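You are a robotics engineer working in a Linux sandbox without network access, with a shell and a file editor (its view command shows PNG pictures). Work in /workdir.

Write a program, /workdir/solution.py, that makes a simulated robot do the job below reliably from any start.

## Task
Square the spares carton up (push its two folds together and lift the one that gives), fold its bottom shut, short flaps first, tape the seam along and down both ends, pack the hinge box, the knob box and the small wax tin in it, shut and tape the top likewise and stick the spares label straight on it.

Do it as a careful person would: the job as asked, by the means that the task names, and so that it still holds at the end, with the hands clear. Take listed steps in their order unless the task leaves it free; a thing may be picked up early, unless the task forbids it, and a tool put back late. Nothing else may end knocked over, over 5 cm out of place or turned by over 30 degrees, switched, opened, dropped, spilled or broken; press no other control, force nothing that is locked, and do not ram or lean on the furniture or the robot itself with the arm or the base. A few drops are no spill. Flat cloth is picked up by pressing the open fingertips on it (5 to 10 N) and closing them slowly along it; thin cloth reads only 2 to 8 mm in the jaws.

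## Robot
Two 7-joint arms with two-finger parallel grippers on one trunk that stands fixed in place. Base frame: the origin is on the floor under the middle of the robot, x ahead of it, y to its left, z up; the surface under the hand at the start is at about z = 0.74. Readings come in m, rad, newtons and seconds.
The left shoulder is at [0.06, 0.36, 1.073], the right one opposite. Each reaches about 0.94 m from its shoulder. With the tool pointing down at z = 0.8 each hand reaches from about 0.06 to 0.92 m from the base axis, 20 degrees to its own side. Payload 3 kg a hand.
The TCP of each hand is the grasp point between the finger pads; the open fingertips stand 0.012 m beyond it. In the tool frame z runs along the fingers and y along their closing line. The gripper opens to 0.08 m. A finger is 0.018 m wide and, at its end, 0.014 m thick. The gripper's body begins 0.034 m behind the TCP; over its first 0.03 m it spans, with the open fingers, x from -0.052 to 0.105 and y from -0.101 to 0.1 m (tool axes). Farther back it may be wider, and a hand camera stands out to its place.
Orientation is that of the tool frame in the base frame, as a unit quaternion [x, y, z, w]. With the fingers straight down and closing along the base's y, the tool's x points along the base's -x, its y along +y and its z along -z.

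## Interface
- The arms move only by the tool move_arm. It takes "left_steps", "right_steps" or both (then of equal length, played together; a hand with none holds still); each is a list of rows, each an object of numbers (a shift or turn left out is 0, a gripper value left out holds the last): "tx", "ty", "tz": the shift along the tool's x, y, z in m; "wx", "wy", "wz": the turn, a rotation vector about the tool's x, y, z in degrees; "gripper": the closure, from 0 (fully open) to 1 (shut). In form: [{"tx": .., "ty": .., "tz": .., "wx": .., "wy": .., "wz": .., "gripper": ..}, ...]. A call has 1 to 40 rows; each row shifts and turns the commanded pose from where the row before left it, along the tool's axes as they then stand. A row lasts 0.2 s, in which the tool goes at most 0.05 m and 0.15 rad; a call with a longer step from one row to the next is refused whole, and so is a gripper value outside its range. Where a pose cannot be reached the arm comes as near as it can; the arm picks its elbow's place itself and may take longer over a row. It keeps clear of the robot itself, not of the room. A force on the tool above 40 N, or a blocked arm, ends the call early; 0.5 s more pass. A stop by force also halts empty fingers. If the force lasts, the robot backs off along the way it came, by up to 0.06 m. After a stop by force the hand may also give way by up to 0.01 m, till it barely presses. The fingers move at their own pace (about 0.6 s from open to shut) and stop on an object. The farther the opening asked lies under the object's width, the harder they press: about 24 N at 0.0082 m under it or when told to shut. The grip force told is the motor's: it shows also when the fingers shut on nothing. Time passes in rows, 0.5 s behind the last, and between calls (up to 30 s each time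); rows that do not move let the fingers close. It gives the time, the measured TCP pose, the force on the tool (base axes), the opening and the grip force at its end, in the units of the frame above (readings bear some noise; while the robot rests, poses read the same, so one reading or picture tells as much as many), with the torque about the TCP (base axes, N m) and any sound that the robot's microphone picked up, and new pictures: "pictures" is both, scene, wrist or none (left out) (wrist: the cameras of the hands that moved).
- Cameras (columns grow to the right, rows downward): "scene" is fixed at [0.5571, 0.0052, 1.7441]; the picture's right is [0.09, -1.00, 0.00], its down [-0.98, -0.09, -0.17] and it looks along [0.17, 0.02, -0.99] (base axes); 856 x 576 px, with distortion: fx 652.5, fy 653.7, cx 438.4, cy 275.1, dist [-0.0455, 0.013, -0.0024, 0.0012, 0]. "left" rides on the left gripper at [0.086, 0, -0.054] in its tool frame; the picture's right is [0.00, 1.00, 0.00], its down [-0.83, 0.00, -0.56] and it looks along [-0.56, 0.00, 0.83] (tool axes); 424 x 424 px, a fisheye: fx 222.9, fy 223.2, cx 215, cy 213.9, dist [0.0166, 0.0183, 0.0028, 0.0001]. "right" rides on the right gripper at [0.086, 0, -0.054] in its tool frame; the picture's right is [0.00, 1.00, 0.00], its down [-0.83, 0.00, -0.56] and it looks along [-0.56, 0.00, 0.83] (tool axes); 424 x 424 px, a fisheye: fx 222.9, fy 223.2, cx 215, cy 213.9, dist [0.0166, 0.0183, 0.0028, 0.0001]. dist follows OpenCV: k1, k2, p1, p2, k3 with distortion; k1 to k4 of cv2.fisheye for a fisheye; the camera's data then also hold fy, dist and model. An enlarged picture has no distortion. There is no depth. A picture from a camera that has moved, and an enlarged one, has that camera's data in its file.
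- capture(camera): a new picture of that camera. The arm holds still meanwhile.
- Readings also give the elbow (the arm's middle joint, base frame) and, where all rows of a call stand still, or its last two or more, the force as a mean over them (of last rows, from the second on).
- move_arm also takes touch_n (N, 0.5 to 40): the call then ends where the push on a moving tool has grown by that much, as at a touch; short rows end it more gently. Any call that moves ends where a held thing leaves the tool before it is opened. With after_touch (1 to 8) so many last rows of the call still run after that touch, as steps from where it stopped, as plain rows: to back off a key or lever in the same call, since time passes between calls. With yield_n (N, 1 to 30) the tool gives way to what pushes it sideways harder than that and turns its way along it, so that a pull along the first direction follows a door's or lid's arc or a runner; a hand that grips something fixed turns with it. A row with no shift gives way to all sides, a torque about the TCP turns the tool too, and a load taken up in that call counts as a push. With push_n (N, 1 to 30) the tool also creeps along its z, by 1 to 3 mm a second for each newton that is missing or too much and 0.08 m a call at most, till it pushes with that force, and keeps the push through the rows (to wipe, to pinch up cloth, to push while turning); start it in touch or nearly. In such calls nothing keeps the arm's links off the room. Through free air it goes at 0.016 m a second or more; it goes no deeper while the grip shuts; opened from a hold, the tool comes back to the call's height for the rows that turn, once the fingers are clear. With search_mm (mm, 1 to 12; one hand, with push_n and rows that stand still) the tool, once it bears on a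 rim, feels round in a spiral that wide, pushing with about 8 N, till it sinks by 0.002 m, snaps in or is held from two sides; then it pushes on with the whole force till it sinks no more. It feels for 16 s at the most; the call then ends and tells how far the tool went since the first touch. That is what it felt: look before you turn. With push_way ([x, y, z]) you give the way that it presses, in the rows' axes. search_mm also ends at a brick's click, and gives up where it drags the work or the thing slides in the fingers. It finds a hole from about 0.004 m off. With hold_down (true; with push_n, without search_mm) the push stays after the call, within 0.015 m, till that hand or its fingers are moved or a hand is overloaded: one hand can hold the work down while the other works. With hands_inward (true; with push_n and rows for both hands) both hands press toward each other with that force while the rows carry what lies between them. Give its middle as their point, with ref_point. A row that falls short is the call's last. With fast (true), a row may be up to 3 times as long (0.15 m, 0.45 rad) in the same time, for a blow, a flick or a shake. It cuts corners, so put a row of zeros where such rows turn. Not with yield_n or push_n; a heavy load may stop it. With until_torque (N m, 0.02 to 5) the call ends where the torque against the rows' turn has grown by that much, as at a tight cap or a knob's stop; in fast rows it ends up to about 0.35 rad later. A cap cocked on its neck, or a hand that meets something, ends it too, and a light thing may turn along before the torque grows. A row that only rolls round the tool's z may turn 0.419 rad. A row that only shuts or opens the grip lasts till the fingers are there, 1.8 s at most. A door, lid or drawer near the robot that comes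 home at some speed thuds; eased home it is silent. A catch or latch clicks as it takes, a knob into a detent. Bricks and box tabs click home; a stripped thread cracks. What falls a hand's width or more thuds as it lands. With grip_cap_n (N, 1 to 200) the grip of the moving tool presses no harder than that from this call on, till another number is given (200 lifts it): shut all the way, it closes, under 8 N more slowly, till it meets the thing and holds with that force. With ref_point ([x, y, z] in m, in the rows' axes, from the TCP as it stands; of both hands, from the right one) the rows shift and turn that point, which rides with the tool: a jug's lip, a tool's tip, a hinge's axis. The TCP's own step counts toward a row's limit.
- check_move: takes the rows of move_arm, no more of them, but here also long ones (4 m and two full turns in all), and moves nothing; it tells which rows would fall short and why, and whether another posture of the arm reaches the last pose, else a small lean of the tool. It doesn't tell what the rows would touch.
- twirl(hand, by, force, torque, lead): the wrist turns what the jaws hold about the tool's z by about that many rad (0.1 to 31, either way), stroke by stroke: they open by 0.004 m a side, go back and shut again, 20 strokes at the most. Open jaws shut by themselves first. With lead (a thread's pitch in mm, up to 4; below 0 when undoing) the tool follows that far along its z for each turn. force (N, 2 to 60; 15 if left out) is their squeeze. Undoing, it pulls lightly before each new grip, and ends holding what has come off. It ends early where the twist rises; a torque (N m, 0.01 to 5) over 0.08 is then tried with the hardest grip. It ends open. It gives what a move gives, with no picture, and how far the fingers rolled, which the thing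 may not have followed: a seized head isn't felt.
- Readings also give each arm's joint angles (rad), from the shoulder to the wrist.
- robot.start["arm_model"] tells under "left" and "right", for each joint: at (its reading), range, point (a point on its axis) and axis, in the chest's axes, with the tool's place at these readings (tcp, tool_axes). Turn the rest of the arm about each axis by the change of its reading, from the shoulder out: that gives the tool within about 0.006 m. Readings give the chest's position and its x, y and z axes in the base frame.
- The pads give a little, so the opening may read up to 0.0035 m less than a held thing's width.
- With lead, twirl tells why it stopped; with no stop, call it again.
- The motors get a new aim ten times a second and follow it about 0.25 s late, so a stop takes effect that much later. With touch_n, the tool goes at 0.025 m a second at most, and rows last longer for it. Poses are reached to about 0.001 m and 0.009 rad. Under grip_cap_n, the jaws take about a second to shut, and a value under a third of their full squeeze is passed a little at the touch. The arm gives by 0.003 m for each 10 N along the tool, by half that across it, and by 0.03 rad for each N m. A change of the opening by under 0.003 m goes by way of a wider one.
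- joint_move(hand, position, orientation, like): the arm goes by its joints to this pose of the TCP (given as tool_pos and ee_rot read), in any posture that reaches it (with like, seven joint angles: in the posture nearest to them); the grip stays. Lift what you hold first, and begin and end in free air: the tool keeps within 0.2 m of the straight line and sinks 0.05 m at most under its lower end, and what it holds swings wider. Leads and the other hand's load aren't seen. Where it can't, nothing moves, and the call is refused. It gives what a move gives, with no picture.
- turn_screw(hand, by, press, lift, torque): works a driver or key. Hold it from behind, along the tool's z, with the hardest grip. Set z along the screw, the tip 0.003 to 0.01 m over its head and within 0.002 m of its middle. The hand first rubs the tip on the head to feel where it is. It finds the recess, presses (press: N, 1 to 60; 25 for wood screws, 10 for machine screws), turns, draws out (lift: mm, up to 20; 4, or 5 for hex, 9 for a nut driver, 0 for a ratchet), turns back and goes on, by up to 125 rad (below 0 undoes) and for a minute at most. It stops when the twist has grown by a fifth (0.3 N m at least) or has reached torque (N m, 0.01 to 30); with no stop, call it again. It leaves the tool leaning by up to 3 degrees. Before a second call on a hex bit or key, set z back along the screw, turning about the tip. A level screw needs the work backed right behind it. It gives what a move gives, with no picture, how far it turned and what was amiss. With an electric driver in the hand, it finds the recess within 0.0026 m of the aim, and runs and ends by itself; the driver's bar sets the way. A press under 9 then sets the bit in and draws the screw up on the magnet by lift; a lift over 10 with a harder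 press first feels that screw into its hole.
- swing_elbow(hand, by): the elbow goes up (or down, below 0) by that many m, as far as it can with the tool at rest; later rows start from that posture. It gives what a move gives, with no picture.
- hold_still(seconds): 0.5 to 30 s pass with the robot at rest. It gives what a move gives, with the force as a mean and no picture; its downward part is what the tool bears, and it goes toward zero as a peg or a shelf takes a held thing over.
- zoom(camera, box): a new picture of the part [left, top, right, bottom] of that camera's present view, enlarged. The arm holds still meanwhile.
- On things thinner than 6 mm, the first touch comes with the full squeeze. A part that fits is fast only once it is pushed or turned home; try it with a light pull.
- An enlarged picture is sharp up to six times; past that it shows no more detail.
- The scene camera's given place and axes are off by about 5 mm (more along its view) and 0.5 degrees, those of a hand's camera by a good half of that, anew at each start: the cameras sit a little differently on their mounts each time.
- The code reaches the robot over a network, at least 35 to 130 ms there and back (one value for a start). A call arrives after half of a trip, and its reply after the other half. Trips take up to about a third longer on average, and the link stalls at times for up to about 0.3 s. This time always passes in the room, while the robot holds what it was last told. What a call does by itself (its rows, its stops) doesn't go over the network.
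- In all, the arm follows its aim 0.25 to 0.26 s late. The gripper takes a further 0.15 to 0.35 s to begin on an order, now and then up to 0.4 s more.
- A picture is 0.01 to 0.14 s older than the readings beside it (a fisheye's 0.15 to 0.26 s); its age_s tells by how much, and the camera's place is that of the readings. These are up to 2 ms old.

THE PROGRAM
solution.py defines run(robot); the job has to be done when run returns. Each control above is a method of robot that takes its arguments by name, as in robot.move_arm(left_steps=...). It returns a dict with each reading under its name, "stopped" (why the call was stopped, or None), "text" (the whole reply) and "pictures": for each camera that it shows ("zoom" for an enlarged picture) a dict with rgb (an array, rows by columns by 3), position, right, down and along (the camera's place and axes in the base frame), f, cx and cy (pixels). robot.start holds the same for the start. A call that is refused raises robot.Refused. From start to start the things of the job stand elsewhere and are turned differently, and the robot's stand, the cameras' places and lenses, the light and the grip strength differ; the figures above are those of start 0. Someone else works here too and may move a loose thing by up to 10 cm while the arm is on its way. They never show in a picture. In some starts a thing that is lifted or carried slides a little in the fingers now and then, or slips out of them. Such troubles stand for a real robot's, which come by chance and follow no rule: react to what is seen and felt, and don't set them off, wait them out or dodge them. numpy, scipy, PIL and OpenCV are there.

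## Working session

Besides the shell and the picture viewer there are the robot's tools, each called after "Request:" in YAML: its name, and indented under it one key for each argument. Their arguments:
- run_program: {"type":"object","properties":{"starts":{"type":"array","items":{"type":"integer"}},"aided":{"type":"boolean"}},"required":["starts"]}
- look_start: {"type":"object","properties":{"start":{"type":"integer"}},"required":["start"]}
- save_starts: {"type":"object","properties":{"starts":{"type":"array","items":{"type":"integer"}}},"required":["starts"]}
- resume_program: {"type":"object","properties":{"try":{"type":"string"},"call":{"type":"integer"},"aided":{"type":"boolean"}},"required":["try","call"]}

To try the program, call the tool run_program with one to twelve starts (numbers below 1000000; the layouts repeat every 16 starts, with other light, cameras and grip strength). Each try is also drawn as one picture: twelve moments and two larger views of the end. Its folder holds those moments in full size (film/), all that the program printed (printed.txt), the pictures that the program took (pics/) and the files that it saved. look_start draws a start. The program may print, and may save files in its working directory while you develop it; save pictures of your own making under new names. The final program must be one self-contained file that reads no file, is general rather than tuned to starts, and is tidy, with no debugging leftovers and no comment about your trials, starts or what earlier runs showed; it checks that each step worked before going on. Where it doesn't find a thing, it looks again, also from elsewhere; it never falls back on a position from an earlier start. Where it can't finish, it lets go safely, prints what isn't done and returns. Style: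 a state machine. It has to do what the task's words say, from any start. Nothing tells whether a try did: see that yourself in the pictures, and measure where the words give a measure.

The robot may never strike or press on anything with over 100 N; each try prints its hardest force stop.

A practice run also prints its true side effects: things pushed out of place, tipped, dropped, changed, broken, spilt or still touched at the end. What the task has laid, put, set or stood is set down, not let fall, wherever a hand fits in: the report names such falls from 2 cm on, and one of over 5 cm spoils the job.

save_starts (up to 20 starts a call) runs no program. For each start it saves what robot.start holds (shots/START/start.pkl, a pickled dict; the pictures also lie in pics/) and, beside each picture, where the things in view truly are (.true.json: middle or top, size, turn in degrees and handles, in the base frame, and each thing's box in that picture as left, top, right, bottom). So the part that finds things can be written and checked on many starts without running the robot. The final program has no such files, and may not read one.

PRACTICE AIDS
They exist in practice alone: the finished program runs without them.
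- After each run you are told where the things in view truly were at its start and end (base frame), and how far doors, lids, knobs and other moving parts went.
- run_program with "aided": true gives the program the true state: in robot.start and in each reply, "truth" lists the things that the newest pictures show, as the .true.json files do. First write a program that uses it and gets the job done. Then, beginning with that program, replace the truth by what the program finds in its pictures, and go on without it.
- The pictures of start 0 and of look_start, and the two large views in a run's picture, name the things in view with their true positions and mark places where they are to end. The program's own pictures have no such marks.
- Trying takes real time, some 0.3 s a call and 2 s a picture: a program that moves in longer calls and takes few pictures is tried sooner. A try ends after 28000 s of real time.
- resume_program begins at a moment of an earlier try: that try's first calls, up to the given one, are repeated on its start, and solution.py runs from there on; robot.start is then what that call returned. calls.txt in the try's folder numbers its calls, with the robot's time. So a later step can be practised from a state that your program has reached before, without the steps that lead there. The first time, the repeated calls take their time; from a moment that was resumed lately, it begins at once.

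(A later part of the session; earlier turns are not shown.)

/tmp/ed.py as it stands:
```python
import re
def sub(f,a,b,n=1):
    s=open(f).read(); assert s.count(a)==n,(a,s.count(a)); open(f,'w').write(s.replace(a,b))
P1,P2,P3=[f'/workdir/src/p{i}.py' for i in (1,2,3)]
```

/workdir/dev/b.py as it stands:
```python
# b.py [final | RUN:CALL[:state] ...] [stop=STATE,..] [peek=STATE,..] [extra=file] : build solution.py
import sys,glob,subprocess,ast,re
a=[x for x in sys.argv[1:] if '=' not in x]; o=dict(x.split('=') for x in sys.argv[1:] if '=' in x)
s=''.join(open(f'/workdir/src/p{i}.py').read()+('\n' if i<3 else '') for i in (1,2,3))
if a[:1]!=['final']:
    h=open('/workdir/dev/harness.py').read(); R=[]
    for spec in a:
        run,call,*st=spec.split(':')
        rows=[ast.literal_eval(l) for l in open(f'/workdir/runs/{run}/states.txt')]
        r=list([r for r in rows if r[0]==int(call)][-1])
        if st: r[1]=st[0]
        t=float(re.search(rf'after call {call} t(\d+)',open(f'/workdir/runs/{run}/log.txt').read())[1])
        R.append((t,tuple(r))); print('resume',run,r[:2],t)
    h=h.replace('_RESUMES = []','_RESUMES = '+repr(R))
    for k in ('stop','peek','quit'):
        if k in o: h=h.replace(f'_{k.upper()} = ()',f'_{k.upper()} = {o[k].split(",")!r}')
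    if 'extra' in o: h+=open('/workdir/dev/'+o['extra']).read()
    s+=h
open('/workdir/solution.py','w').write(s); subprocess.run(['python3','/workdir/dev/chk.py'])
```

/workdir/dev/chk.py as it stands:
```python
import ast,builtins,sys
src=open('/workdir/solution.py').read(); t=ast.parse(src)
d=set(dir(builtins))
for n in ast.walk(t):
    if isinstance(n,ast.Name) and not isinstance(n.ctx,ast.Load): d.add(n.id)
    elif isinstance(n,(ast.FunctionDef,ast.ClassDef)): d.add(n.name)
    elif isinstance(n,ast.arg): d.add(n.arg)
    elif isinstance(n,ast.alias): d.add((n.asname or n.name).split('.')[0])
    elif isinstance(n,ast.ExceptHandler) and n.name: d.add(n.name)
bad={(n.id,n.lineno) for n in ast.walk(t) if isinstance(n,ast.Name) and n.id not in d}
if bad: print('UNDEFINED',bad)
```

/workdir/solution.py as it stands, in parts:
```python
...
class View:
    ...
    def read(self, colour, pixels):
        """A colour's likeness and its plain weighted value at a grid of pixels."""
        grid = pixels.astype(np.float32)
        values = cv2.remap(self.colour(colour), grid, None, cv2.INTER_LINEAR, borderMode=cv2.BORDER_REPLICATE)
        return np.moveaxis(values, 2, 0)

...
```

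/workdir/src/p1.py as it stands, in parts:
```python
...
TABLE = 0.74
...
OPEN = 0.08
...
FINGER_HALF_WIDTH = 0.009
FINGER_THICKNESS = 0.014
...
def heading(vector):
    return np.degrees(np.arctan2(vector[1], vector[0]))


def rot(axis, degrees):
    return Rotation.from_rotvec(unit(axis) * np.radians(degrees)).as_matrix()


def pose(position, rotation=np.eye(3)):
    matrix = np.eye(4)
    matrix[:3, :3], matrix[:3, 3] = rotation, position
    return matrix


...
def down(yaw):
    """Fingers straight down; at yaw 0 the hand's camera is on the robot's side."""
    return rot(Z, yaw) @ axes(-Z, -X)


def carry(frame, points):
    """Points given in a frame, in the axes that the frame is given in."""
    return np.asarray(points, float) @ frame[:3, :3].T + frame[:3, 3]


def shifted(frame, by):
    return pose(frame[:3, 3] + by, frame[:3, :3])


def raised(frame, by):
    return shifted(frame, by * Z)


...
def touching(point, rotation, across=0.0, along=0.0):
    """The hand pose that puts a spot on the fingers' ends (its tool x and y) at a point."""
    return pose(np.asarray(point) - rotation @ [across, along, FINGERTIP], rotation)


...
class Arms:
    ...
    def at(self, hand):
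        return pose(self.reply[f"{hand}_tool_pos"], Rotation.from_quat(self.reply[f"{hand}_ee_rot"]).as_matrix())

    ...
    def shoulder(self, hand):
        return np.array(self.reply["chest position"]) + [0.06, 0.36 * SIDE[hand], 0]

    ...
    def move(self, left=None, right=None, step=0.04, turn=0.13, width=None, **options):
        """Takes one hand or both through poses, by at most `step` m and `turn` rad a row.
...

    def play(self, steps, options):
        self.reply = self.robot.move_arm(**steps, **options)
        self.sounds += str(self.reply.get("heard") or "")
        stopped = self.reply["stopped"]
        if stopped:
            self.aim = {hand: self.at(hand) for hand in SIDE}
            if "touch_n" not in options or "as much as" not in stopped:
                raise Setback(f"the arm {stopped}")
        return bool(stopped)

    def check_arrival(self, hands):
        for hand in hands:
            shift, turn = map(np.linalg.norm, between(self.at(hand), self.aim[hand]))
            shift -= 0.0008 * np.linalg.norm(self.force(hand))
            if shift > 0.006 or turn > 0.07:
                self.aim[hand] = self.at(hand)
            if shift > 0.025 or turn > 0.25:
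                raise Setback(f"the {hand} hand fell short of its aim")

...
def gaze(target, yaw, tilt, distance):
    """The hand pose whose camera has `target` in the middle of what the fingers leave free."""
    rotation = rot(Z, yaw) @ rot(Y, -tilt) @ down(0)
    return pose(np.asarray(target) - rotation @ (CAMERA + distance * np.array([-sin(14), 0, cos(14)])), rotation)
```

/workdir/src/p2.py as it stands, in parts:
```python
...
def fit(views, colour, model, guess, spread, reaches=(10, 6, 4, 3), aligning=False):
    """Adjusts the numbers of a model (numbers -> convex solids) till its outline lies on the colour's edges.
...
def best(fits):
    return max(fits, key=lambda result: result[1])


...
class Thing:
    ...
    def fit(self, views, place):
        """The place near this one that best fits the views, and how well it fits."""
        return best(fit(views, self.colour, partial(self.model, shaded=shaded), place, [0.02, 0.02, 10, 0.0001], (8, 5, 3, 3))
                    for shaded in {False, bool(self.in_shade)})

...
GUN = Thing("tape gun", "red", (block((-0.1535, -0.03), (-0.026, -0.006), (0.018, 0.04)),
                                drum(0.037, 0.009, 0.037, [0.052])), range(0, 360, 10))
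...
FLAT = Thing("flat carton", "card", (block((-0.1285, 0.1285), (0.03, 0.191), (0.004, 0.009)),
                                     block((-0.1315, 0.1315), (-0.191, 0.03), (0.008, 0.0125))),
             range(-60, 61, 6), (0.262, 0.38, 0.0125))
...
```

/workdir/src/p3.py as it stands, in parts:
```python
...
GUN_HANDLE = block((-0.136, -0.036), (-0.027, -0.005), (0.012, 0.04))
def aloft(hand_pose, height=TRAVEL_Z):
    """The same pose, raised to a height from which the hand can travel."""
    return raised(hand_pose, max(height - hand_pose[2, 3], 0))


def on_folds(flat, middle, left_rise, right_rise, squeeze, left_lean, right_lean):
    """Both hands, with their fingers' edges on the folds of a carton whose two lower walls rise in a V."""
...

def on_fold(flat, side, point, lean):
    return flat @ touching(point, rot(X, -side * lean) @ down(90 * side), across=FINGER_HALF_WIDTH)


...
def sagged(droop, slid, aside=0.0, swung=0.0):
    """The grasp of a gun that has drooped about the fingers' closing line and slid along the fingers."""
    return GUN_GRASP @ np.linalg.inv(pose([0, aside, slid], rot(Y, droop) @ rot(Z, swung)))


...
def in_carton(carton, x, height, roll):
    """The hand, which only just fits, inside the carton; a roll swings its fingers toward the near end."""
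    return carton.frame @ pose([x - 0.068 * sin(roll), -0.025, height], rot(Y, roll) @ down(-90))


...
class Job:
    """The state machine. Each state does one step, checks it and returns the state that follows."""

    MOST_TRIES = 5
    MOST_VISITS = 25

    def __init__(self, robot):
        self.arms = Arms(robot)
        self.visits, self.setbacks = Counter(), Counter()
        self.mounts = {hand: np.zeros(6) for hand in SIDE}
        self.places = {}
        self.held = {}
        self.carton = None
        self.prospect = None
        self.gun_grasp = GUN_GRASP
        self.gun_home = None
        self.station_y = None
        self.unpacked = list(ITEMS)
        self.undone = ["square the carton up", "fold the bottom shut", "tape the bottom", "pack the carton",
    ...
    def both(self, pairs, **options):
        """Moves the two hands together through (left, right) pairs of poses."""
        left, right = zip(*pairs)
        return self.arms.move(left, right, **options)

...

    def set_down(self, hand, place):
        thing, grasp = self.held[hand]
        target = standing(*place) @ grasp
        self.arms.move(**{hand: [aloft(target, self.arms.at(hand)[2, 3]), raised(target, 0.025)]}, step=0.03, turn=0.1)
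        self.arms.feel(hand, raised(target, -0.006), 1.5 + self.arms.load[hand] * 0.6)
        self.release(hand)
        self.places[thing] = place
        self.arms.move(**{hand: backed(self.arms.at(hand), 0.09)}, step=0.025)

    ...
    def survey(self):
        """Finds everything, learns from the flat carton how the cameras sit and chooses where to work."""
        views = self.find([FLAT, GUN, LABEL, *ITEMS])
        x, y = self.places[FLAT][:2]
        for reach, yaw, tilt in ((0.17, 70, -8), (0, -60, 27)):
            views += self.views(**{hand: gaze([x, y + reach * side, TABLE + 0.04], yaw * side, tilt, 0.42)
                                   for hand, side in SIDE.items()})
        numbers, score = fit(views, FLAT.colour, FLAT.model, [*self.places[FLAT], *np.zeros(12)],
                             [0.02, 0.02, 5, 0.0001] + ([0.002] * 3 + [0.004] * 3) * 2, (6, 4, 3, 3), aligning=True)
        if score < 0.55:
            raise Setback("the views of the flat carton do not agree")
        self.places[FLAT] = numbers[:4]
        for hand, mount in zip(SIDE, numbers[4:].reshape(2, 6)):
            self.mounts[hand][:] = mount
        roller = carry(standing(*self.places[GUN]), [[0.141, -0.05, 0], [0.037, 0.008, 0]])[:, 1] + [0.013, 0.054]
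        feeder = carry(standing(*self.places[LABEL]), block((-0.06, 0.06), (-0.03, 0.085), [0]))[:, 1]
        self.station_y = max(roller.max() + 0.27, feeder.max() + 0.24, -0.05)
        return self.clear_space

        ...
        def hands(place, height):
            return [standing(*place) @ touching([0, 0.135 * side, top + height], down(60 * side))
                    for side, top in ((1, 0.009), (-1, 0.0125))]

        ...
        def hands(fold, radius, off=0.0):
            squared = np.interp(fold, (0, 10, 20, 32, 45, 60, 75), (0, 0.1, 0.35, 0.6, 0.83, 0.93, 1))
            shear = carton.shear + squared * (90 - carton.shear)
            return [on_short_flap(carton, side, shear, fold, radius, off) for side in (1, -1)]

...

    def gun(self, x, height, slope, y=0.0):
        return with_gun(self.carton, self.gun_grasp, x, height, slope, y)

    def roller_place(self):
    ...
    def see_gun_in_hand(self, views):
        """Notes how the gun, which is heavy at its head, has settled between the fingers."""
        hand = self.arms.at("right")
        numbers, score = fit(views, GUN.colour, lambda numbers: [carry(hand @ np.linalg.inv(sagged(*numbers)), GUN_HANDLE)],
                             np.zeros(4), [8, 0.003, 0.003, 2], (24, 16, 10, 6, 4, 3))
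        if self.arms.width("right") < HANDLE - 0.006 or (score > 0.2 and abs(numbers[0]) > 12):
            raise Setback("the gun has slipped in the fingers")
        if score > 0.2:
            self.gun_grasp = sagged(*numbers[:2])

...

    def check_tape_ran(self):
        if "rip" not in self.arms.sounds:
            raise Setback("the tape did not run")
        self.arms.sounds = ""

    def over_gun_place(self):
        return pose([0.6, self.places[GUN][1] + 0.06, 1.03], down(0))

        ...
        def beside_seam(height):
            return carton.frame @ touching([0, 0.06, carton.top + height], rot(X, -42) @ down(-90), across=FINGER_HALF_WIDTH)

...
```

```bash
cd /workdir
python3 dev/b.py final; awk 'length>120{print FILENAME":"FNR": "length}' src/*.py | tr '\n' ' '; python3 - <<'E'
import ast,re
s=open('/workdir/solution.py').read(); t=ast.parse(s)
for n in ast.walk(t):
    if isinstance(n,(ast.FunctionDef,ast.ClassDef)) and len(re.findall(r'\b'+n.name+r'\b',s))<2: print('unused',n.name)
for n in t.body:
    if isinstance(n,ast.Assign):
        for x in ast.walk(n.targets[0]):
            if isinstance(x,ast.Name) and len(re.findall(r'\b'+x.id+r'\b',s))<2: print('unused',x.id)
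print([n.name for n in ast.walk(t) if isinstance(n,ast.FunctionDef) and not ast.get_docstring(n)])
E
awk 'length>120{print FILENAME":"FNR": "$0}' src/*.py
```

```text
src/p2.py:189: 126 src/p3.py:39: 121 src/p3.py:340: 125 src/p3.py:342: 126 src/p3.py:434: 123 src/p3.py:481: 123 src/p3.py:546: 125 src/p3.py:659: 125 src/p3.py:689: 124 src/p3.py:697: 121 src/p3.py:741: 121 src/p3.py:748: 121 src/p3.py:763: 125 src/p3.py:767: 128 src/p3.py:827: 129 src/p3.py:900: 121 ['sin', 'cos', 'wrap', 'unit', 'heading', 'rot', 'pose', 'shifted', 'raised', 'blend', 'best', 'block', 'drum', 'on_fold', 'run', '__init__', 'at', 'width', 'shoulder', 'play', 'check_arrival', 'closure', '__init__', 'colour', 'pixels', 'misses', 'misses', 'model', 'frame', 'long_hinge', 'short_hinge', 'top', 'is_under', 'numbers', 'adjusted', 'solids', '__init__', 'run', 'tick_off', 'is_done', 'forget', 'set_down', 'look_at_flat', 'gun', 'check_tape_ran', 'over_gun_place', 'leave_carton', 'grasp_or_stop', 'contact', 'merit', 'hands', 'at_folds', 'tipped', 'hands', 'hands', 'holder', 'edge', 'corner', 'pusher', 'astride', 'width', 'beside_seam', 'hands', 'swung', 'hand', 'dab']
src/p2.py:189:         return best(fit(views, self.colour, partial(self.model, shaded=shaded), place, [0.02, 0.02, 10, 0.0001], (8, 5, 3, 3))
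src/p3.py:39:     return carton.frame @ touching(point, rotation, along=-np.sign(rotation[:, 1] @ out) * (OPEN / 2 + FINGER_THICKNESS))
src/p3.py:340:             place = np.array([x, y, now[2] + turn + heading([x, y] - shoulder[:2]) - heading(now[:2] - shoulder[:2]), TABLE])
src/p3.py:342:             if rim[:, 0].min() > 0.53 and self.station_y + 0.25 < rim[:, 1].min() and rim[:, 1].max() < self.station_y + 0.49:
src/p3.py:434:         views = self.views(**{hand: [aloft(self.arms.at(hand), TABLE + 0.2), gaze([x, y + 0.12 * side, TABLE], 0, 8, 0.34)]
src/p3.py:481:         self.both([on_folds(flat, -0.04, 50, 52, 0.001, 35, 45), on_folds(flat, -0.06, 35, 50, 0.001, 28, 45)], step=0.014)
src/p3.py:546:         self.both([hands(105, 0.048), hands(90, 0.048), hands(70, 0.048), [raised(hand, 0.06) for hand in hands(70, 0.048)]],
src/p3.py:659:             return carton.frame @ touching([-0.035, 0, carton.top + height], rot(Y, -20) @ down(0), across=FINGER_HALF_WIDTH)
src/p3.py:689:         numbers, score = fit(views, GUN.colour, lambda numbers: [carry(hand @ np.linalg.inv(sagged(*numbers)), GUN_HANDLE)],
src/p3.py:697:         """Puts the roller against the face of the carton that lies at a distance along its normal. Returns its place."""
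src/p3.py:741:         self.arms.move(right=[aloft(self.arms.at("right"), 0.97), self.over_gun_place(), self.gun(0.145, 0.06, 45, -0.2),
src/p3.py:748:         """Rolls the tape up the far wall and sets the roller down on the top, just past the edge that would catch it."""
src/p3.py:763:             return carton.frame @ touching([0, 0.06, carton.top + height], rot(X, -42) @ down(-90), across=FINGER_HALF_WIDTH)
src/p3.py:767:         arms.move(left=[lifted, pose(lifted[:3, 3] + [-0.02, 0.04, 0], down(-45)), shifted(beside_seam(0.05), [-0.04, 0.03, 0]),
src/p3.py:827:         arms.move(left=[aloft(arms.at("left"), TABLE + 0.26), in_carton(carton, x, 0.26, roll), in_carton(carton, x, 0.2, roll)],
src/p3.py:900:         pin = frame @ touching([0.046, 0.01, 0], rot(Y, 8) @ down(180), FINGER_HALF_WIDTH, (OPEN + FINGER_THICKNESS) / 2)
```

```bash
cd /workdir; cat > /tmp/e4.py <<'E'
exec(open('/tmp/ed.py').read())
sub(P2,'''        return best(fit(views, self.colour, partial(self.model, shaded=shaded), place, [0.02, 0.02, 10, 0.0001], (8, 5, 3, 3))
                    for shaded in {False, bool(self.in_shade)})''','''        models = [partial(self.model, shaded=shaded) for shaded in {False, bool(self.in_shade)}]
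        return best(fit(views, self.colour, model, place, [0.02, 0.02, 10, 0.0001], (8, 5, 3, 3)) for model in models)''')
sub(P3,'''    return carton.frame @ touching(point, rotation, along=-np.sign(rotation[:, 1] @ out) * (OPEN / 2 + FINGER_THICKNESS))''',
'''    inner_finger = -np.sign(rotation[:, 1] @ out) * (OPEN / 2 + FINGER_THICKNESS)
    return carton.frame @ touching(point, rotation, along=inner_finger)''')
sub(P3,'''            place = np.array([x, y, now[2] + turn + heading([x, y] - shoulder[:2]) - heading(now[:2] - shoulder[:2]), TABLE])
            rim = item.rim(place)
            if rim[:, 0].min() > 0.53 and self.station_y + 0.25 < rim[:, 1].min() and rim[:, 1].max() < self.station_y + 0.49:
''','''            swing = heading([x, y] - shoulder[:2]) - heading(now[:2] - shoulder[:2])
            place = np.array([x, y, now[2] + swing + turn, TABLE])
            xs, ys, _ = item.rim(place).T
            if xs.min() > 0.53 and self.station_y + 0.25 < ys.min() and ys.max() < self.station_y + 0.49:
''')
sub(P3,'''        x, y = self.places[FLAT][:2]
        views = self.views(**{hand: [aloft(self.arms.at(hand), TABLE + 0.2), gaze([x, y + 0.12 * side, TABLE], 0, 8, 0.34)]
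''','''        """Finds the flat carton afresh and returns its place."""
        x, y = self.places[FLAT][:2]
        views = self.views(**{hand: [aloft(self.arms.at(hand), TABLE + 0.2),
                                     gaze([x, y + 0.12 * side, TABLE], 0, 8, 0.34)]
''')
sub(P3,'''        self.both([on_folds(flat, -0.04, 50, 52, 0.001, 35, 45), on_folds(flat, -0.06, 35, 50, 0.001, 28, 45)], step=0.014)
''','''        self.both([on_folds(flat, *row) for row in ((-0.04, 50, 52, 0.001, 35, 45), (-0.06, 35, 50, 0.001, 28, 45))],
                  step=0.014)
''')
sub(P3,'''        self.both([hands(105, 0.048), hands(90, 0.048), hands(70, 0.048), [raised(hand, 0.06) for hand in hands(70, 0.048)]],
                  step=0.012)
''','''        easing = [hands(fold, 0.048) for fold in (105, 90, 70)]
        self.both([*easing, [raised(hand, 0.06) for hand in easing[-1]]], step=0.012)
''')
sub(P3,'''rot(Y, -20) @ down(0), across=FINGER_HALF_WIDTH)''','''rot(Y, -20) @ down(0), FINGER_HALF_WIDTH)''')
sub(P3,'''rot(X, -42) @ down(-90), across=FINGER_HALF_WIDTH)''','''rot(X, -42) @ down(-90), FINGER_HALF_WIDTH)''')
sub(P3,'''        hand = self.arms.at("right")
        numbers, score = fit(views, GUN.colour, lambda numbers: [carry(hand @ np.linalg.inv(sagged(*numbers)), GUN_HANDLE)],
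                             np.zeros(4), [8, 0.003, 0.003, 2], (24, 16, 10, 6, 4, 3))
''','''        def handle(numbers):
            return [carry(self.arms.at("right") @ np.linalg.inv(sagged(*numbers)), GUN_HANDLE)]

        numbers, score = fit(views, GUN.colour, handle, np.zeros(4), [8, 0.003, 0.003, 2], (24, 16, 10, 6, 4, 3))
''')
sub(P3,'''Puts the roller against the face of the carton that lies at a distance along its normal. Returns its place.''','''Puts the roller against the carton's face that lies at a distance along its normal. Returns its place.''')
sub(P3,'''        self.arms.move(right=[aloft(self.arms.at("right"), 0.97), self.over_gun_place(), self.gun(0.145, 0.06, 45, -0.2),
                              self.gun(0.145, 0.04, 80)], step=0.03, turn=0.1)
        self.see_gun_in_hand(self.views(right=self.gun(0.145, 0.04, 80)))
''','''        ready = self.gun(0.145, 0.04, 80)
        self.arms.move(right=[aloft(self.arms.at("right"), 0.97), self.over_gun_place(),
                              self.gun(0.145, 0.06, 45, -0.2), ready], step=0.03, turn=0.1)
        self.see_gun_in_hand(self.views(right=ready))
''')
sub(P3,'''Rolls the tape up the far wall and sets the roller down on the top, just past the edge that would catch it.''','''Rolls the tape up the far wall and sets the roller down on the top, past the edge that would catch it.''')
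sub(P3,'''        arms.move(left=[lifted, pose(lifted[:3, 3] + [-0.02, 0.04, 0], down(-45)), shifted(beside_seam(0.05), [-0.04, 0.03, 0]),
                        beside_seam(0.02)])''','''        arms.move(left=[lifted, pose(lifted[:3, 3] + [-0.02, 0.04, 0], down(-45)),
                        shifted(beside_seam(0.05), [-0.04, 0.03, 0]), beside_seam(0.02)])''')
sub(P3,'''        arms.move(left=[aloft(arms.at("left"), TABLE + 0.26), in_carton(carton, x, 0.26, roll), in_carton(carton, x, 0.2, roll)],
                  step=0.03)
''','''        over = [in_carton(carton, x, height, roll) for height in (0.26, 0.2)]
        arms.move(left=[aloft(arms.at("left"), TABLE + 0.26), *over], step=0.03)
''')
sub(P3,'''        pin = frame @ touching([0.046, 0.01, 0], rot(Y, 8) @ down(180), FINGER_HALF_WIDTH, (OPEN + FINGER_THICKNESS) / 2)
''','''        finger = (OPEN + FINGER_THICKNESS) / 2
        pin = frame @ touching([0.046, 0.01, 0], rot(Y, 8) @ down(180), across=FINGER_HALF_WIDTH, along=finger)
''')
sub(P3,'''    """The state machine. Each state does one step, checks it and returns the state that follows."""
''','''    """The state machine. Each state does one step, checks it and returns the state that follows.

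    Opening:  survey, clear_space, place_flat, square_up, stand_up
    Shutting: fold_short_flaps, turn_lengthwise, spread_back_flap, fold_front_flap, fold_back_flap, hold_shut
    Taping:   fetch_gun, tape_far_end, tape_seam, tape_near_end, check_tape
    Packing:  turn_over, spread_back_flap, pack, make_room, turn_crosswise, then shutting and taping again
    Label:    fetch_label, stick_label, press_label
    Setbacks: take_stock, return_gun, find_unpacked
    """
''')
sub(P3,'''def on_fold(flat, side, point, lean):
''','''def on_fold(flat, side, point, lean):
    """One hand, leaning outward, with its fingers' edge at a point of a fold."""
''')
sub(P3,'''    def set_down(self, hand, place):
''','''    def set_down(self, hand, place):
        """Lowers what the hand holds till it stands at a place, and leaves it there."""
''')
sub(P3,'''    def gun(self, x, height, slope, y=0.0):
''','''    def gun(self, x, height, slope, y=0.0):
        """The right hand's pose for the roller at a point, measured from the middle of the seam."""
''')
sub(P3,'''    def check_tape_ran(self):
''','''    def check_tape_ran(self):
        """Tape that comes off the roll is heard to rip."""
''')
sub(P1,'''    def play(self, steps, options):
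''','''    def play(self, steps, options):
        """Sends rows to the robot and notes what it heard. Returns whether a wanted touch ended them."""
''')
sub(P1,'''    def check_arrival(self, hands):
''','''    def check_arrival(self, hands):
        """Takes a small miss into the hand's aim; a large one is a setback."""
''')
E
python3 /tmp/e4.py; awk 'length>120{print FILENAME":"FNR": "$0}' src/*.py; python3 dev/b.py
```

```text
(no output)
```

Request:
run_program:
  starts: [273,275,276,278,281,282,284,285,287,288,290,293]
  aided: true

```text
start 273: the program ran to its end; ended at 736 s after 308 calls; force stops 0; side effects: none; picture: runs/051_start273/film.png
truly, at the start (base frame, m): spares carton middle [0.695, -0.113, 0.742], turned -73.0 degrees; hinge box middle [0.743, 0.159, 0.755], turned 119.0 degrees; spares carton inside top [0.653, -0.126, 0.823], turned -73.0 degrees; knob box middle [0.575, 0.068, 0.758], turned 6.0 degrees; small wax tin middle [0.898, 0.132, 0.757], turned -172.0 degrees; spares label middle [0.885, -0.467, 0.815], turned -94.0 degrees; spares carton front bottom flap middle [0.608, -0.14, 0.742], turned to 0.0 degrees (shut 90.0, open 0.0); spares carton back bottom flap middle [0.656, -0.293, 0.751], turned to 0.0 degrees (shut 90.0, open 0.0); spares carton left bottom flap middle [0.603, -0.11, 0.748], turned to 0.0 degrees (shut 90.0, open 0.0); spares carton back wall middle [0.743, -0.265, 0.751], turned to 178.0 degrees (shut 90.0, open 0.0); spares carton left wall middle [0.686, -0.084, 0.748], turned to 2.0 degrees (shut 90.0, open 0.0); red tape gun middle [0.666, -0.535, 0.769], turned 65.0 degrees; spares carton left top flap middle [0.77, -0.058, 0.748], turned to 0.0 degrees (shut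 90.0, open 0.0); spares carton front top flap middle [0.783, -0.085, 0.742], turned to 0.0 degrees (shut 90.0, open 0.0); spares carton back top flap middle [0.831, -0.238, 0.751], turned to 0.0 degrees (shut 90.0, open 0.0)
truly, at the end (base frame, m): spares carton middle [0.595, -0.164, 0.871], turned -19.0 degrees; hinge box middle [0.744, 0.257, 0.755], turned 124.0 degrees; knob box middle [0.597, 0.257, 0.758], turned 25.0 degrees; small wax tin middle [0.818, 0.358, 0.757], turned -157.0 degrees; spares label middle [0.885, -0.467, 0.815], turned -94.0 degrees; spares carton back bottom flap middle [0.641, -0.041, 0.947], turned to 52.9 degrees (shut 90.0, open 0.0); spares carton front bottom flap middle [0.606, -0.134, 0.947], turned to 52.9 degrees (shut 90.0, open 0.0); spares carton left bottom flap middle [0.556, -0.065, 0.919], turned to 88.3 degrees (shut 90.0, open 0.0); spares carton right bottom flap middle [0.691, -0.11, 0.919], turned to 88.3 degrees (shut 90.0, open 0.0); spares carton back wall middle [0.652, -0.011, 0.871], turned to 91.4 degrees (shut 90.0, open 0.0); spares carton left wall middle [0.518, -0.051, 0.871], turned to 88.6 degrees (shut 90.0, open 0.0); spares carton right wall middle [0.729, -0.124, 0.871], turned to 88.6 degrees (shut 90.0, open 0.0); spares carton back top flap middle [0.652, -0.011, 0.78], turned to 1.1 degrees (shut 90.0, open 0.0); spares carton left top flap middle [0.517, -0.051, 0.784], turned to -1.0 degrees (shut 90.0, open 0.0); red tape gun middle [0.67, -0.535, 0.769], turned 68.0 degrees; spares carton front top flap middle [0.595, -0.164, 0.78], turned to 1.0 degrees (shut 90.0, open 0.0)
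truly, parts that move: spares carton front bottom flap turns from 90 (shut) to 0 (open) degrees: 0 at the start, -8.7 to 90.3 on the way, 52.9 at the end; spares carton back bottom flap turns from 90 (shut) to 0 (open) degrees: 0 at the start, -61.5 to 90.3 on the way, 52.9 at the end; spares carton left bottom flap turns from 90 (shut) to 0 (open) degrees: 0 at the start, 0 to 128.4 on the way, 88.3 at the end; spares carton back wall turns from 90 (shut) to 0 (open) degrees: 178 at the start, 45 to 178 on the way, 91.4 at the end; spares carton left wall turns from 90 (shut) to 0 (open) degrees: 2 at the start, 2 to 135 on the way, 88.6 at the end; spares carton left top flap turns from 90 (shut) to 0 (open) degrees: 0 at the start, -1.4 to 0 on the way, -1 at the end; spares carton front top flap turns from 90 (shut) to 0 (open) degrees: 0 at the start, -0.4 to 3.5 on the way, 1 at the end; spares carton back top flap turns from 90 (shut) to 0 (open) degrees: 0 at the start, -1.8 to 3.9 on the way, 1.1 at the end
clear_space: the fingers came down on something by the hinge box
tape_far_end: the tape did not run
tape_far_end: the tape did not run
tape_far_end: the tape did not run
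tape_far_end: the tape did not run
tape_far_end: the tape did not run
Not done: tape the bottom, pack the carton, fold the top shut, tape the top, stick the label on.

start 275: the program ran to its end; ended at 843 s after 352 calls; force stops 0; side effects: none; picture: runs/051_start275/film.png
truly, at the start (base frame, m): spares carton middle [0.7, 0.0, 0.742], turned -90.0 degrees; hinge box middle [0.779, 0.282, 0.755], turned 172.0 degrees; spares carton inside top [0.655, 0.0, 0.823], turned -90.0 degrees; knob box middle [0.597, 0.29, 0.758], turned -70.0 degrees; small wax tin middle [0.757, 0.182, 0.757], turned 26.0 degrees; spares label middle [0.815, -0.4, 0.815], turned -90.0 degrees; spares carton back bottom flap middle [0.609, -0.16, 0.751], turned to 0.0 degrees (shut 90.0, open 0.0); spares carton right bottom flap middle [0.613, -0.19, 0.745], turned to -0.0 degrees (shut 90.0, open 0.0); spares carton back wall middle [0.7, -0.16, 0.751], turned to 178.0 degrees (shut 90.0, open 0.0); spares carton right wall middle [0.7, -0.19, 0.745], turned to 2.0 degrees (shut 90.0, open 0.0); spares carton left bottom flap middle [0.613, 0.03, 0.748], turned to 0.0 degrees (shut 90.0, open 0.0); spares carton left wall middle [0.7, 0.03, 0.748], turned to 2.0 degrees (shut 90.0, open 0.0); spares carton front bottom flap middle [0.609, 0.0, 0.742], turned to 0.0 degrees (shut 90.0, open 0.0); spares carton back top flap middle [0.791, -0.16, 0.751], turned to 0.0 degrees (shut 90.0, open 0.0); spares carton right top flap middle [0.787, -0.19, 0.745], turned to -0.0 degrees (shut 90.0, open 0.0); spares carton left top flap middle [0.787, 0.03, 0.748], turned to 0.0 degrees (shut 90.0, open 0.0)
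truly, at the end (base frame, m): spares carton middle [0.643, -0.131, 0.792], turned 179.0 degrees; spares label middle [0.643, -0.089, 0.845], turned -90.0 degrees; red tape gun middle [0.632, -0.464, 0.769], turned 83.0 degrees; spares carton back top flap middle [0.639, -0.008, 0.843], turned to 90.1 degrees (shut 90.0, open 0.0); spares carton front top flap middle [0.643, -0.091, 0.843], turned to 90.2 degrees (shut 90.0, open 0.0); spares carton back wall middle [0.639, 0.032, 0.792], turned to 92.0 degrees (shut 90.0, open 0.0); spares carton right top flap middle [0.57, -0.048, 0.839], turned to 89.9 degrees (shut 90.0, open 0.0); label feeder middle [0.841, -0.4, 0.777], turned -90.0 degrees
truly, parts that move: spares carton back bottom flap turns from 90 (shut) to 0 (open) degrees: 0 at the start, -58.2 to 90.3 on the way, 90 at the end; spares carton right bottom flap turns from 90 (shut) to 0 (open) degrees: -0 at the start, -0 to 121.6 on the way, 89.7 at the end; spares carton back wall turns from 90 (shut) to 0 (open) degrees: 178 at the start, 45 to 178 on the way, 92 at the end; spares carton right wall turns from 90 (shut) to 0 (open) degrees: 2 at the start, 2 to 135 on the way, 88 at the end; spares carton left bottom flap turns from 90 (shut) to 0 (open) degrees: 0 at the start, 0 to 129.1 on the way, 89.7 at the end; spares carton left wall turns from 90 (shut) to 0 (open) degrees: 2 at the start, 2 to 135 on the way, 88 at the end; spares carton front bottom flap turns from 90 (shut) to 0 (open) degrees: 0 at the start, -9.4 to 90.3 on the way, 90 at the end; spares carton back top flap turns from 90 (shut) to 0 (open) degrees: 0 at the start, -60.3 to 90.3 on the way, 90.1 at the end
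The carton is packed, shut and labelled.

start 276: the program ran to its end; ended at 950 s after 369 calls; force stops 0; side effects: none; picture: runs/051_start276/film.png
truly, at the start (base frame, m): hinge box middle [0.773, 0.31, 0.755], turned 36.0 degrees; spares carton inside top [0.681, 0.123, 0.823], turned -102.0 degrees; knob box middle [0.664, 0.305, 0.758], turned 88.0 degrees; small wax tin middle [0.919, 0.23, 0.757], turned 129.0 degrees; spares label middle [0.844, -0.282, 0.815], turned -99.0 degrees; spares carton right bottom flap middle [0.6, -0.054, 0.745], turned to -0.0 degrees (shut 90.0, open 0.0); spares carton back bottom flap middle [0.602, -0.024, 0.751], turned to 0.0 degrees (shut 90.0, open 0.0); spares carton right wall middle [0.685, -0.073, 0.745], turned to 2.0 degrees (shut 90.0, open 0.0); spares carton back wall middle [0.691, -0.043, 0.751], turned to 178.0 degrees (shut 90.0, open 0.0); spares carton left bottom flap middle [0.646, 0.161, 0.748], turned to 0.0 degrees (shut 90.0, open 0.0); spares carton front bottom flap middle [0.636, 0.133, 0.742], turned to 0.0 degrees (shut 90.0, open 0.0); spares carton right top flap middle [0.77, -0.091, 0.745], turned to -0.0 degrees (shut 90.0, open 0.0); spares carton back top flap middle [0.781, -0.062, 0.751], turned to 0.0 degrees (shut 90.0, open 0.0); red tape gun middle [0.696, -0.385, 0.769], turned 80.0 degrees; spares carton left wall middle [0.731, 0.143, 0.748], turned to 2.0 degrees (shut 90.0, open 0.0)
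truly, at the end (base frame, m): spares carton middle [0.645, -0.081, 0.792], turned 179.0 degrees; spares label middle [0.641, -0.041, 0.845], turned -90.0 degrees; red tape gun middle [0.696, -0.385, 0.769], turned 82.0 degrees; spares carton front top flap middle [0.645, -0.04, 0.843], turned to 90.2 degrees (shut 90.0, open 0.0); spares carton right top flap middle [0.571, 0.003, 0.839], turned to 89.9 degrees (shut 90.0, open 0.0); spares carton back top flap middle [0.639, 0.042, 0.843], turned to 90.0 degrees (shut 90.0, open 0.0); spares carton back wall middle [0.64, 0.083, 0.792], turned to 92.4 degrees (shut 90.0, open 0.0); spares carton left top flap middle [0.713, -0.001, 0.839], turned to 89.9 degrees (shut 90.0, open 0.0); spares carton right wall middle [0.53, 0.002, 0.792], turned to 87.6 degrees (shut 90.0, open 0.0)
truly, parts that move: spares carton right bottom flap turns from 90 (shut) to 0 (open) degrees: -0 at the start, -0 to 126.1 on the way, 89.7 at the end; spares carton back bottom flap turns from 90 (shut) to 0 (open) degrees: 0 at the start, -62.1 to 90.3 on the way, 90 at the end; spares carton right wall turns from 90 (shut) to 0 (open) degrees: 2 at the start, 2 to 135 on the way, 87.6 at the end; spares carton back wall turns from 90 (shut) to 0 (open) degrees: 178 at the start, 45 to 178 on the way, 92.4 at the end; spares carton left bottom flap turns from 90 (shut) to 0 (open) degrees: 0 at the start, 0 to 127.8 on the way, 89.7 at the end; spares carton front bottom flap turns from 90 (shut) to 0 (open) degrees: 0 at the start, -8.7 to 90.3 on the way, 90 at the end; spares carton right top flap turns from 90 (shut) to 0 (open) degrees: -0 at the start, -1.4 to 130.6 on the way, 89.9 at the end; spares carton back top flap turns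 from 90 (shut) to 0 (open) degrees: 0 at the start, -59.9 to 90.3 on the way, 90 at the end
The carton is packed, shut and labelled.

start 278: the program ran to its end; ended at 890 s after 358 calls; force stops 0; side effects: none; picture: runs/051_start278/film.png
truly, at the start (base frame, m): spares carton middle [0.724, 0.052, 0.742], turned -103.0 degrees; hinge box middle [0.748, 0.357, 0.755], turned 94.0 degrees; spares carton inside top [0.681, 0.062, 0.823], turned -103.0 degrees; knob box middle [0.737, 0.23, 0.758], turned -12.0 degrees; small wax tin middle [0.896, 0.216, 0.757], turned 48.0 degrees; spares label middle [0.913, -0.335, 0.815], turned -75.0 degrees; spares carton back wall middle [0.687, -0.104, 0.751], turned to 178.0 degrees (shut 90.0, open 0.0); spares carton back bottom flap middle [0.598, -0.083, 0.751], turned to 0.0 degrees (shut 90.0, open 0.0); spares carton back top flap middle [0.776, -0.125, 0.751], turned to 0.0 degrees (shut 90.0, open 0.0); spares carton front bottom flap middle [0.636, 0.073, 0.742], turned to 0.0 degrees (shut 90.0, open 0.0); spares carton left bottom flap middle [0.646, 0.101, 0.748], turned to 0.0 degrees (shut 90.0, open 0.0); spares carton left wall middle [0.731, 0.081, 0.748], turned to 2.0 degrees (shut 90.0, open 0.0); red tape gun middle [0.748, -0.384, 0.769], turned 82.0 degrees; spares carton front top flap middle [0.813, 0.03, 0.742], turned to 0.0 degrees (shut 90.0, open 0.0); spares carton left top flap middle [0.816, 0.06, 0.748], turned to 0.0 degrees (shut 90.0, open 0.0); label feeder middle [0.938, -0.328, 0.777], turned -75.0 degrees
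truly, at the end (base frame, m): spares carton middle [0.644, -0.084, 0.792], turned 180.0 degrees; spares label middle [0.644, -0.042, 0.845], turned -90.0 degrees; spares carton front top flap middle [0.644, -0.043, 0.843], turned to 90.2 degrees (shut 90.0, open 0.0); red tape gun middle [0.743, -0.381, 0.769], turned 83.0 degrees; spares carton right top flap middle [0.57, 0.0, 0.839], turned to 89.9 degrees (shut 90.0, open 0.0); spares carton back top flap middle [0.638, 0.039, 0.843], turned to 90.0 degrees (shut 90.0, open 0.0); spares carton left top flap middle [0.712, -0.004, 0.839], turned to 89.9 degrees (shut 90.0, open 0.0); spares carton back wall middle [0.638, 0.08, 0.792], turned to 92.4 degrees (shut 90.0, open 0.0); spares carton right wall middle [0.529, -0.002, 0.792], turned to 87.6 degrees (shut 90.0, open 0.0)
truly, parts that move: spares carton back wall turns from 90 (shut) to 0 (open) degrees: 178 at the start, 45 to 178 on the way, 92.4 at the end; spares carton back bottom flap turns from 90 (shut) to 0 (open) degrees: 0 at the start, -61.5 to 90.3 on the way, 90 at the end; spares carton back top flap turns from 90 (shut) to 0 (open) degrees: 0 at the start, -62.1 to 90.3 on the way, 90 at the end; spares carton front bottom flap turns from 90 (shut) to 0 (open) degrees: 0 at the start, -10.1 to 90.3 on the way, 90 at the end; spares carton left bottom flap turns from 90 (shut) to 0 (open) degrees: 0 at the start, 0 to 127 on the way, 89.7 at the end; spares carton left wall turns from 90 (shut) to 0 (open) degrees: 2 at the start, 2 to 135 on the way, 87.6 at the end; spares carton front top flap turns from 90 (shut) to 0 (open) degrees: 0 at the start, -10.2 to 90.3 on the way, 90.2 at the end; spares carton left top flap turns from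 90 (shut) to 0 (open) degrees: 0 at the start, -1.4 to 125.4 on the way, 89.9 at the end
clear_space: the fingers came down on something by the small wax tin
The carton is packed, shut and labelled.

start 281: the program ran to its end; ended at 981 s after 400 calls; force stops 0; side effects: none; picture: runs/051_start281/film.png
truly, at the start (base frame, m): spares carton middle [0.7, 0.1, 0.742], turned -90.0 degrees; hinge box middle [0.903, 0.249, 0.755], turned -41.0 degrees; spares carton inside top [0.655, 0.1, 0.823], turned -90.0 degrees; knob box middle [0.549, 0.271, 0.758], turned -90.0 degrees; small wax tin middle [0.906, 0.088, 0.757], turned 51.0 degrees; spares label middle [0.815, -0.3, 0.815], turned -90.0 degrees; spares carton back bottom flap middle [0.609, -0.06, 0.751], turned to 0.0 degrees (shut 90.0, open 0.0); spares carton left bottom flap middle [0.613, 0.13, 0.748], turned to 0.0 degrees (shut 90.0, open 0.0); spares carton front bottom flap middle [0.609, 0.1, 0.742], turned to 0.0 degrees (shut 90.0, open 0.0); spares carton back wall middle [0.7, -0.06, 0.751], turned to 178.0 degrees (shut 90.0, open 0.0); red tape gun middle [0.635, -0.366, 0.769], turned 82.0 degrees; spares carton left wall middle [0.7, 0.13, 0.748], turned to 2.0 degrees (shut 90.0, open 0.0); spares carton back top flap middle [0.791, -0.06, 0.751], turned to 0.0 degrees (shut 90.0, open 0.0); label feeder middle [0.841, -0.3, 0.777], turned -90.0 degrees; spares carton left top flap middle [0.787, 0.13, 0.748], turned to 0.0 degrees (shut 90.0, open 0.0); spares carton front top flap middle [0.791, 0.1, 0.742], turned to 0.0 degrees (shut 90.0, open 0.0)
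truly, at the end (base frame, m): spares carton middle [0.645, -0.081, 0.792], turned 180.0 degrees; spares label middle [0.644, -0.04, 0.845], turned -90.0 degrees; red tape gun middle [0.631, -0.366, 0.769], turned 84.0 degrees; spares carton front top flap middle [0.645, -0.04, 0.843], turned to 90.2 degrees (shut 90.0, open 0.0); spares carton right top flap middle [0.571, 0.003, 0.839], turned to 89.9 degrees (shut 90.0, open 0.0); spares carton left top flap middle [0.713, -0.001, 0.839], turned to 89.9 degrees (shut 90.0, open 0.0); spares carton right wall middle [0.53, 0.002, 0.792], turned to 87.6 degrees (shut 90.0, open 0.0); spares carton back top flap middle [0.639, 0.042, 0.843], turned to 90.0 degrees (shut 90.0, open 0.0); label feeder middle [0.841, -0.3, 0.777], turned -90.0 degrees; spares carton back wall middle [0.639, 0.083, 0.792], turned to 92.4 degrees (shut 90.0, open 0.0)
truly, parts that move: spares carton back bottom flap turns from 90 (shut) to 0 (open) degrees: 0 at the start, -61.7 to 90.3 on the way, 90 at the end; spares carton left bottom flap turns from 90 (shut) to 0 (open) degrees: 0 at the start, 0 to 126 on the way, 89.7 at the end; spares carton front bottom flap turns from 90 (shut) to 0 (open) degrees: 0 at the start, -8.9 to 90.3 on the way, 90 at the end; spares carton back wall turns from 90 (shut) to 0 (open) degrees: 178 at the start, 45 to 178 on the way, 92.4 at the end; spares carton left wall turns from 90 (shut) to 0 (open) degrees: 2 at the start, 2 to 135 on the way, 87.6 at the end; spares carton back top flap turns from 90 (shut) to 0 (open) degrees: 0 at the start, -58 to 90.3 on the way, 90 at the end; spares carton left top flap turns from 90 (shut) to 0 (open) degrees: 0 at the start, -1.4 to 124.9 on the way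, 89.9 at the end; spares carton front top flap turns from 90 (shut) to 0 (open) degrees: 0 at the start, -11 to 90.3 on the way, 90.2 at the end
clear_space: the arm stopped in row 7 (left hand): the held thing left the tool; the commanded pose is now the measured one
The carton is packed, shut and labelled.

start 282: the program ran to its end; ended at 883 s after 361 calls; force stops 0; side effects: none; picture: runs/051_start282/film.png
truly, at the start (base frame, m): hinge box middle [0.821, 0.309, 0.755], turned -148.0 degrees; spares carton inside top [0.701, -0.034, 0.823], turned -96.0 degrees; knob box middle [0.654, 0.216, 0.758], turned -137.0 degrees; small wax tin middle [0.759, 0.197, 0.757], turned -66.0 degrees; spares label middle [0.786, -0.421, 0.815], turned -72.0 degrees; spares carton back bottom flap middle [0.637, -0.188, 0.751], turned to 0.0 degrees (shut 90.0, open 0.0); spares carton right bottom flap middle [0.638, -0.218, 0.745], turned to -0.0 degrees (shut 90.0, open 0.0); spares carton back wall middle [0.728, -0.198, 0.751], turned to 178.0 degrees (shut 90.0, open 0.0); red tape gun middle [0.619, -0.496, 0.769], turned 79.0 degrees; spares carton front bottom flap middle [0.655, -0.029, 0.742], turned to 0.0 degrees (shut 90.0, open 0.0); spares carton back top flap middle [0.819, -0.208, 0.751], turned to 0.0 degrees (shut 90.0, open 0.0); spares carton left bottom flap middle [0.662, 0.001, 0.748], turned to 0.0 degrees (shut 90.0, open 0.0); label feeder middle [0.81, -0.413, 0.777], turned -72.0 degrees; spares carton left wall middle [0.749, -0.009, 0.748], turned to 2.0 degrees (shut 90.0, open 0.0); spares carton front top flap middle [0.837, -0.049, 0.742], turned to 0.0 degrees (shut 90.0, open 0.0); spares carton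 left top flap middle [0.836, -0.019, 0.748], turned to 0.0 degrees (shut 90.0, open 0.0)
truly, at the end (base frame, m): spares carton middle [0.643, -0.132, 0.792], turned -180.0 degrees; spares label middle [0.642, -0.092, 0.845], turned -89.0 degrees; red tape gun middle [0.612, -0.495, 0.769], turned 81.0 degrees; spares carton back top flap middle [0.635, -0.009, 0.843], turned to 90.0 degrees (shut 90.0, open 0.0); spares carton front top flap middle [0.643, -0.091, 0.843], turned to 90.2 degrees (shut 90.0, open 0.0); spares carton back wall middle [0.635, 0.032, 0.792], turned to 92.4 degrees (shut 90.0, open 0.0); label feeder middle [0.81, -0.413, 0.777], turned -72.0 degrees; spares carton right top flap middle [0.568, -0.049, 0.839], turned to 89.9 degrees (shut 90.0, open 0.0); spares carton left top flap middle [0.71, -0.051, 0.839], turned to 89.9 degrees (shut 90.0, open 0.0)
truly, parts that move: spares carton back bottom flap turns from 90 (shut) to 0 (open) degrees: 0 at the start, -62.7 to 90.3 on the way, 90 at the end; spares carton right bottom flap turns from 90 (shut) to 0 (open) degrees: -0 at the start, -0 to 125.3 on the way, 89.7 at the end; spares carton back wall turns from 90 (shut) to 0 (open) degrees: 178 at the start, 45 to 178 on the way, 92.4 at the end; spares carton front bottom flap turns from 90 (shut) to 0 (open) degrees: 0 at the start, -8.5 to 90.3 on the way, 90 at the end; spares carton back top flap turns from 90 (shut) to 0 (open) degrees: 0 at the start, -62 to 90.3 on the way, 90 at the end; spares carton left bottom flap turns from 90 (shut) to 0 (open) degrees: 0 at the start, 0 to 128.5 on the way, 89.7 at the end; spares carton left wall turns from 90 (shut) to 0 (open) degrees: 2 at the start, 2 to 135 on the way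, 87.6 at the end; spares carton front top flap turns from 90 (shut) to 0 (open) degrees: 0 at the start, -10.6 to 90.3 on the way, 90.2 at the end
pack: the fingers came down on something by the knob box
The carton is packed, shut and labelled.

start 284: the program ran to its end; ended at 981 s after 416 calls; force stops 0; side effects: none; picture: runs/051_start284/film.png
truly, at the start (base frame, m): spares carton middle [0.7, 0.1, 0.742], turned -90.0 degrees; hinge box middle [0.693, 0.389, 0.755], turned 103.0 degrees; spares carton inside top [0.655, 0.1, 0.823], turned -90.0 degrees; knob box middle [0.89, 0.248, 0.758], turned -3.0 degrees; small wax tin middle [0.846, 0.375, 0.757], turned -157.0 degrees; spares label middle [0.815, -0.3, 0.815], turned -90.0 degrees; spares carton left bottom flap middle [0.613, 0.13, 0.748], turned to 0.0 degrees (shut 90.0, open 0.0); spares carton back bottom flap middle [0.609, -0.06, 0.751], turned to 0.0 degrees (shut 90.0, open 0.0); spares carton right bottom flap middle [0.613, -0.09, 0.745], turned to -0.0 degrees (shut 90.0, open 0.0); spares carton left wall middle [0.7, 0.13, 0.748], turned to 2.0 degrees (shut 90.0, open 0.0); spares carton front bottom flap middle [0.609, 0.1, 0.742], turned to 0.0 degrees (shut 90.0, open 0.0); spares carton left top flap middle [0.787, 0.13, 0.748], turned to 0.0 degrees (shut 90.0, open 0.0); spares carton back wall middle [0.7, -0.06, 0.751], turned to 178.0 degrees (shut 90.0, open 0.0); spares carton right wall middle [0.7, -0.09, 0.745], turned to 2.0 degrees (shut 90.0, open 0.0)
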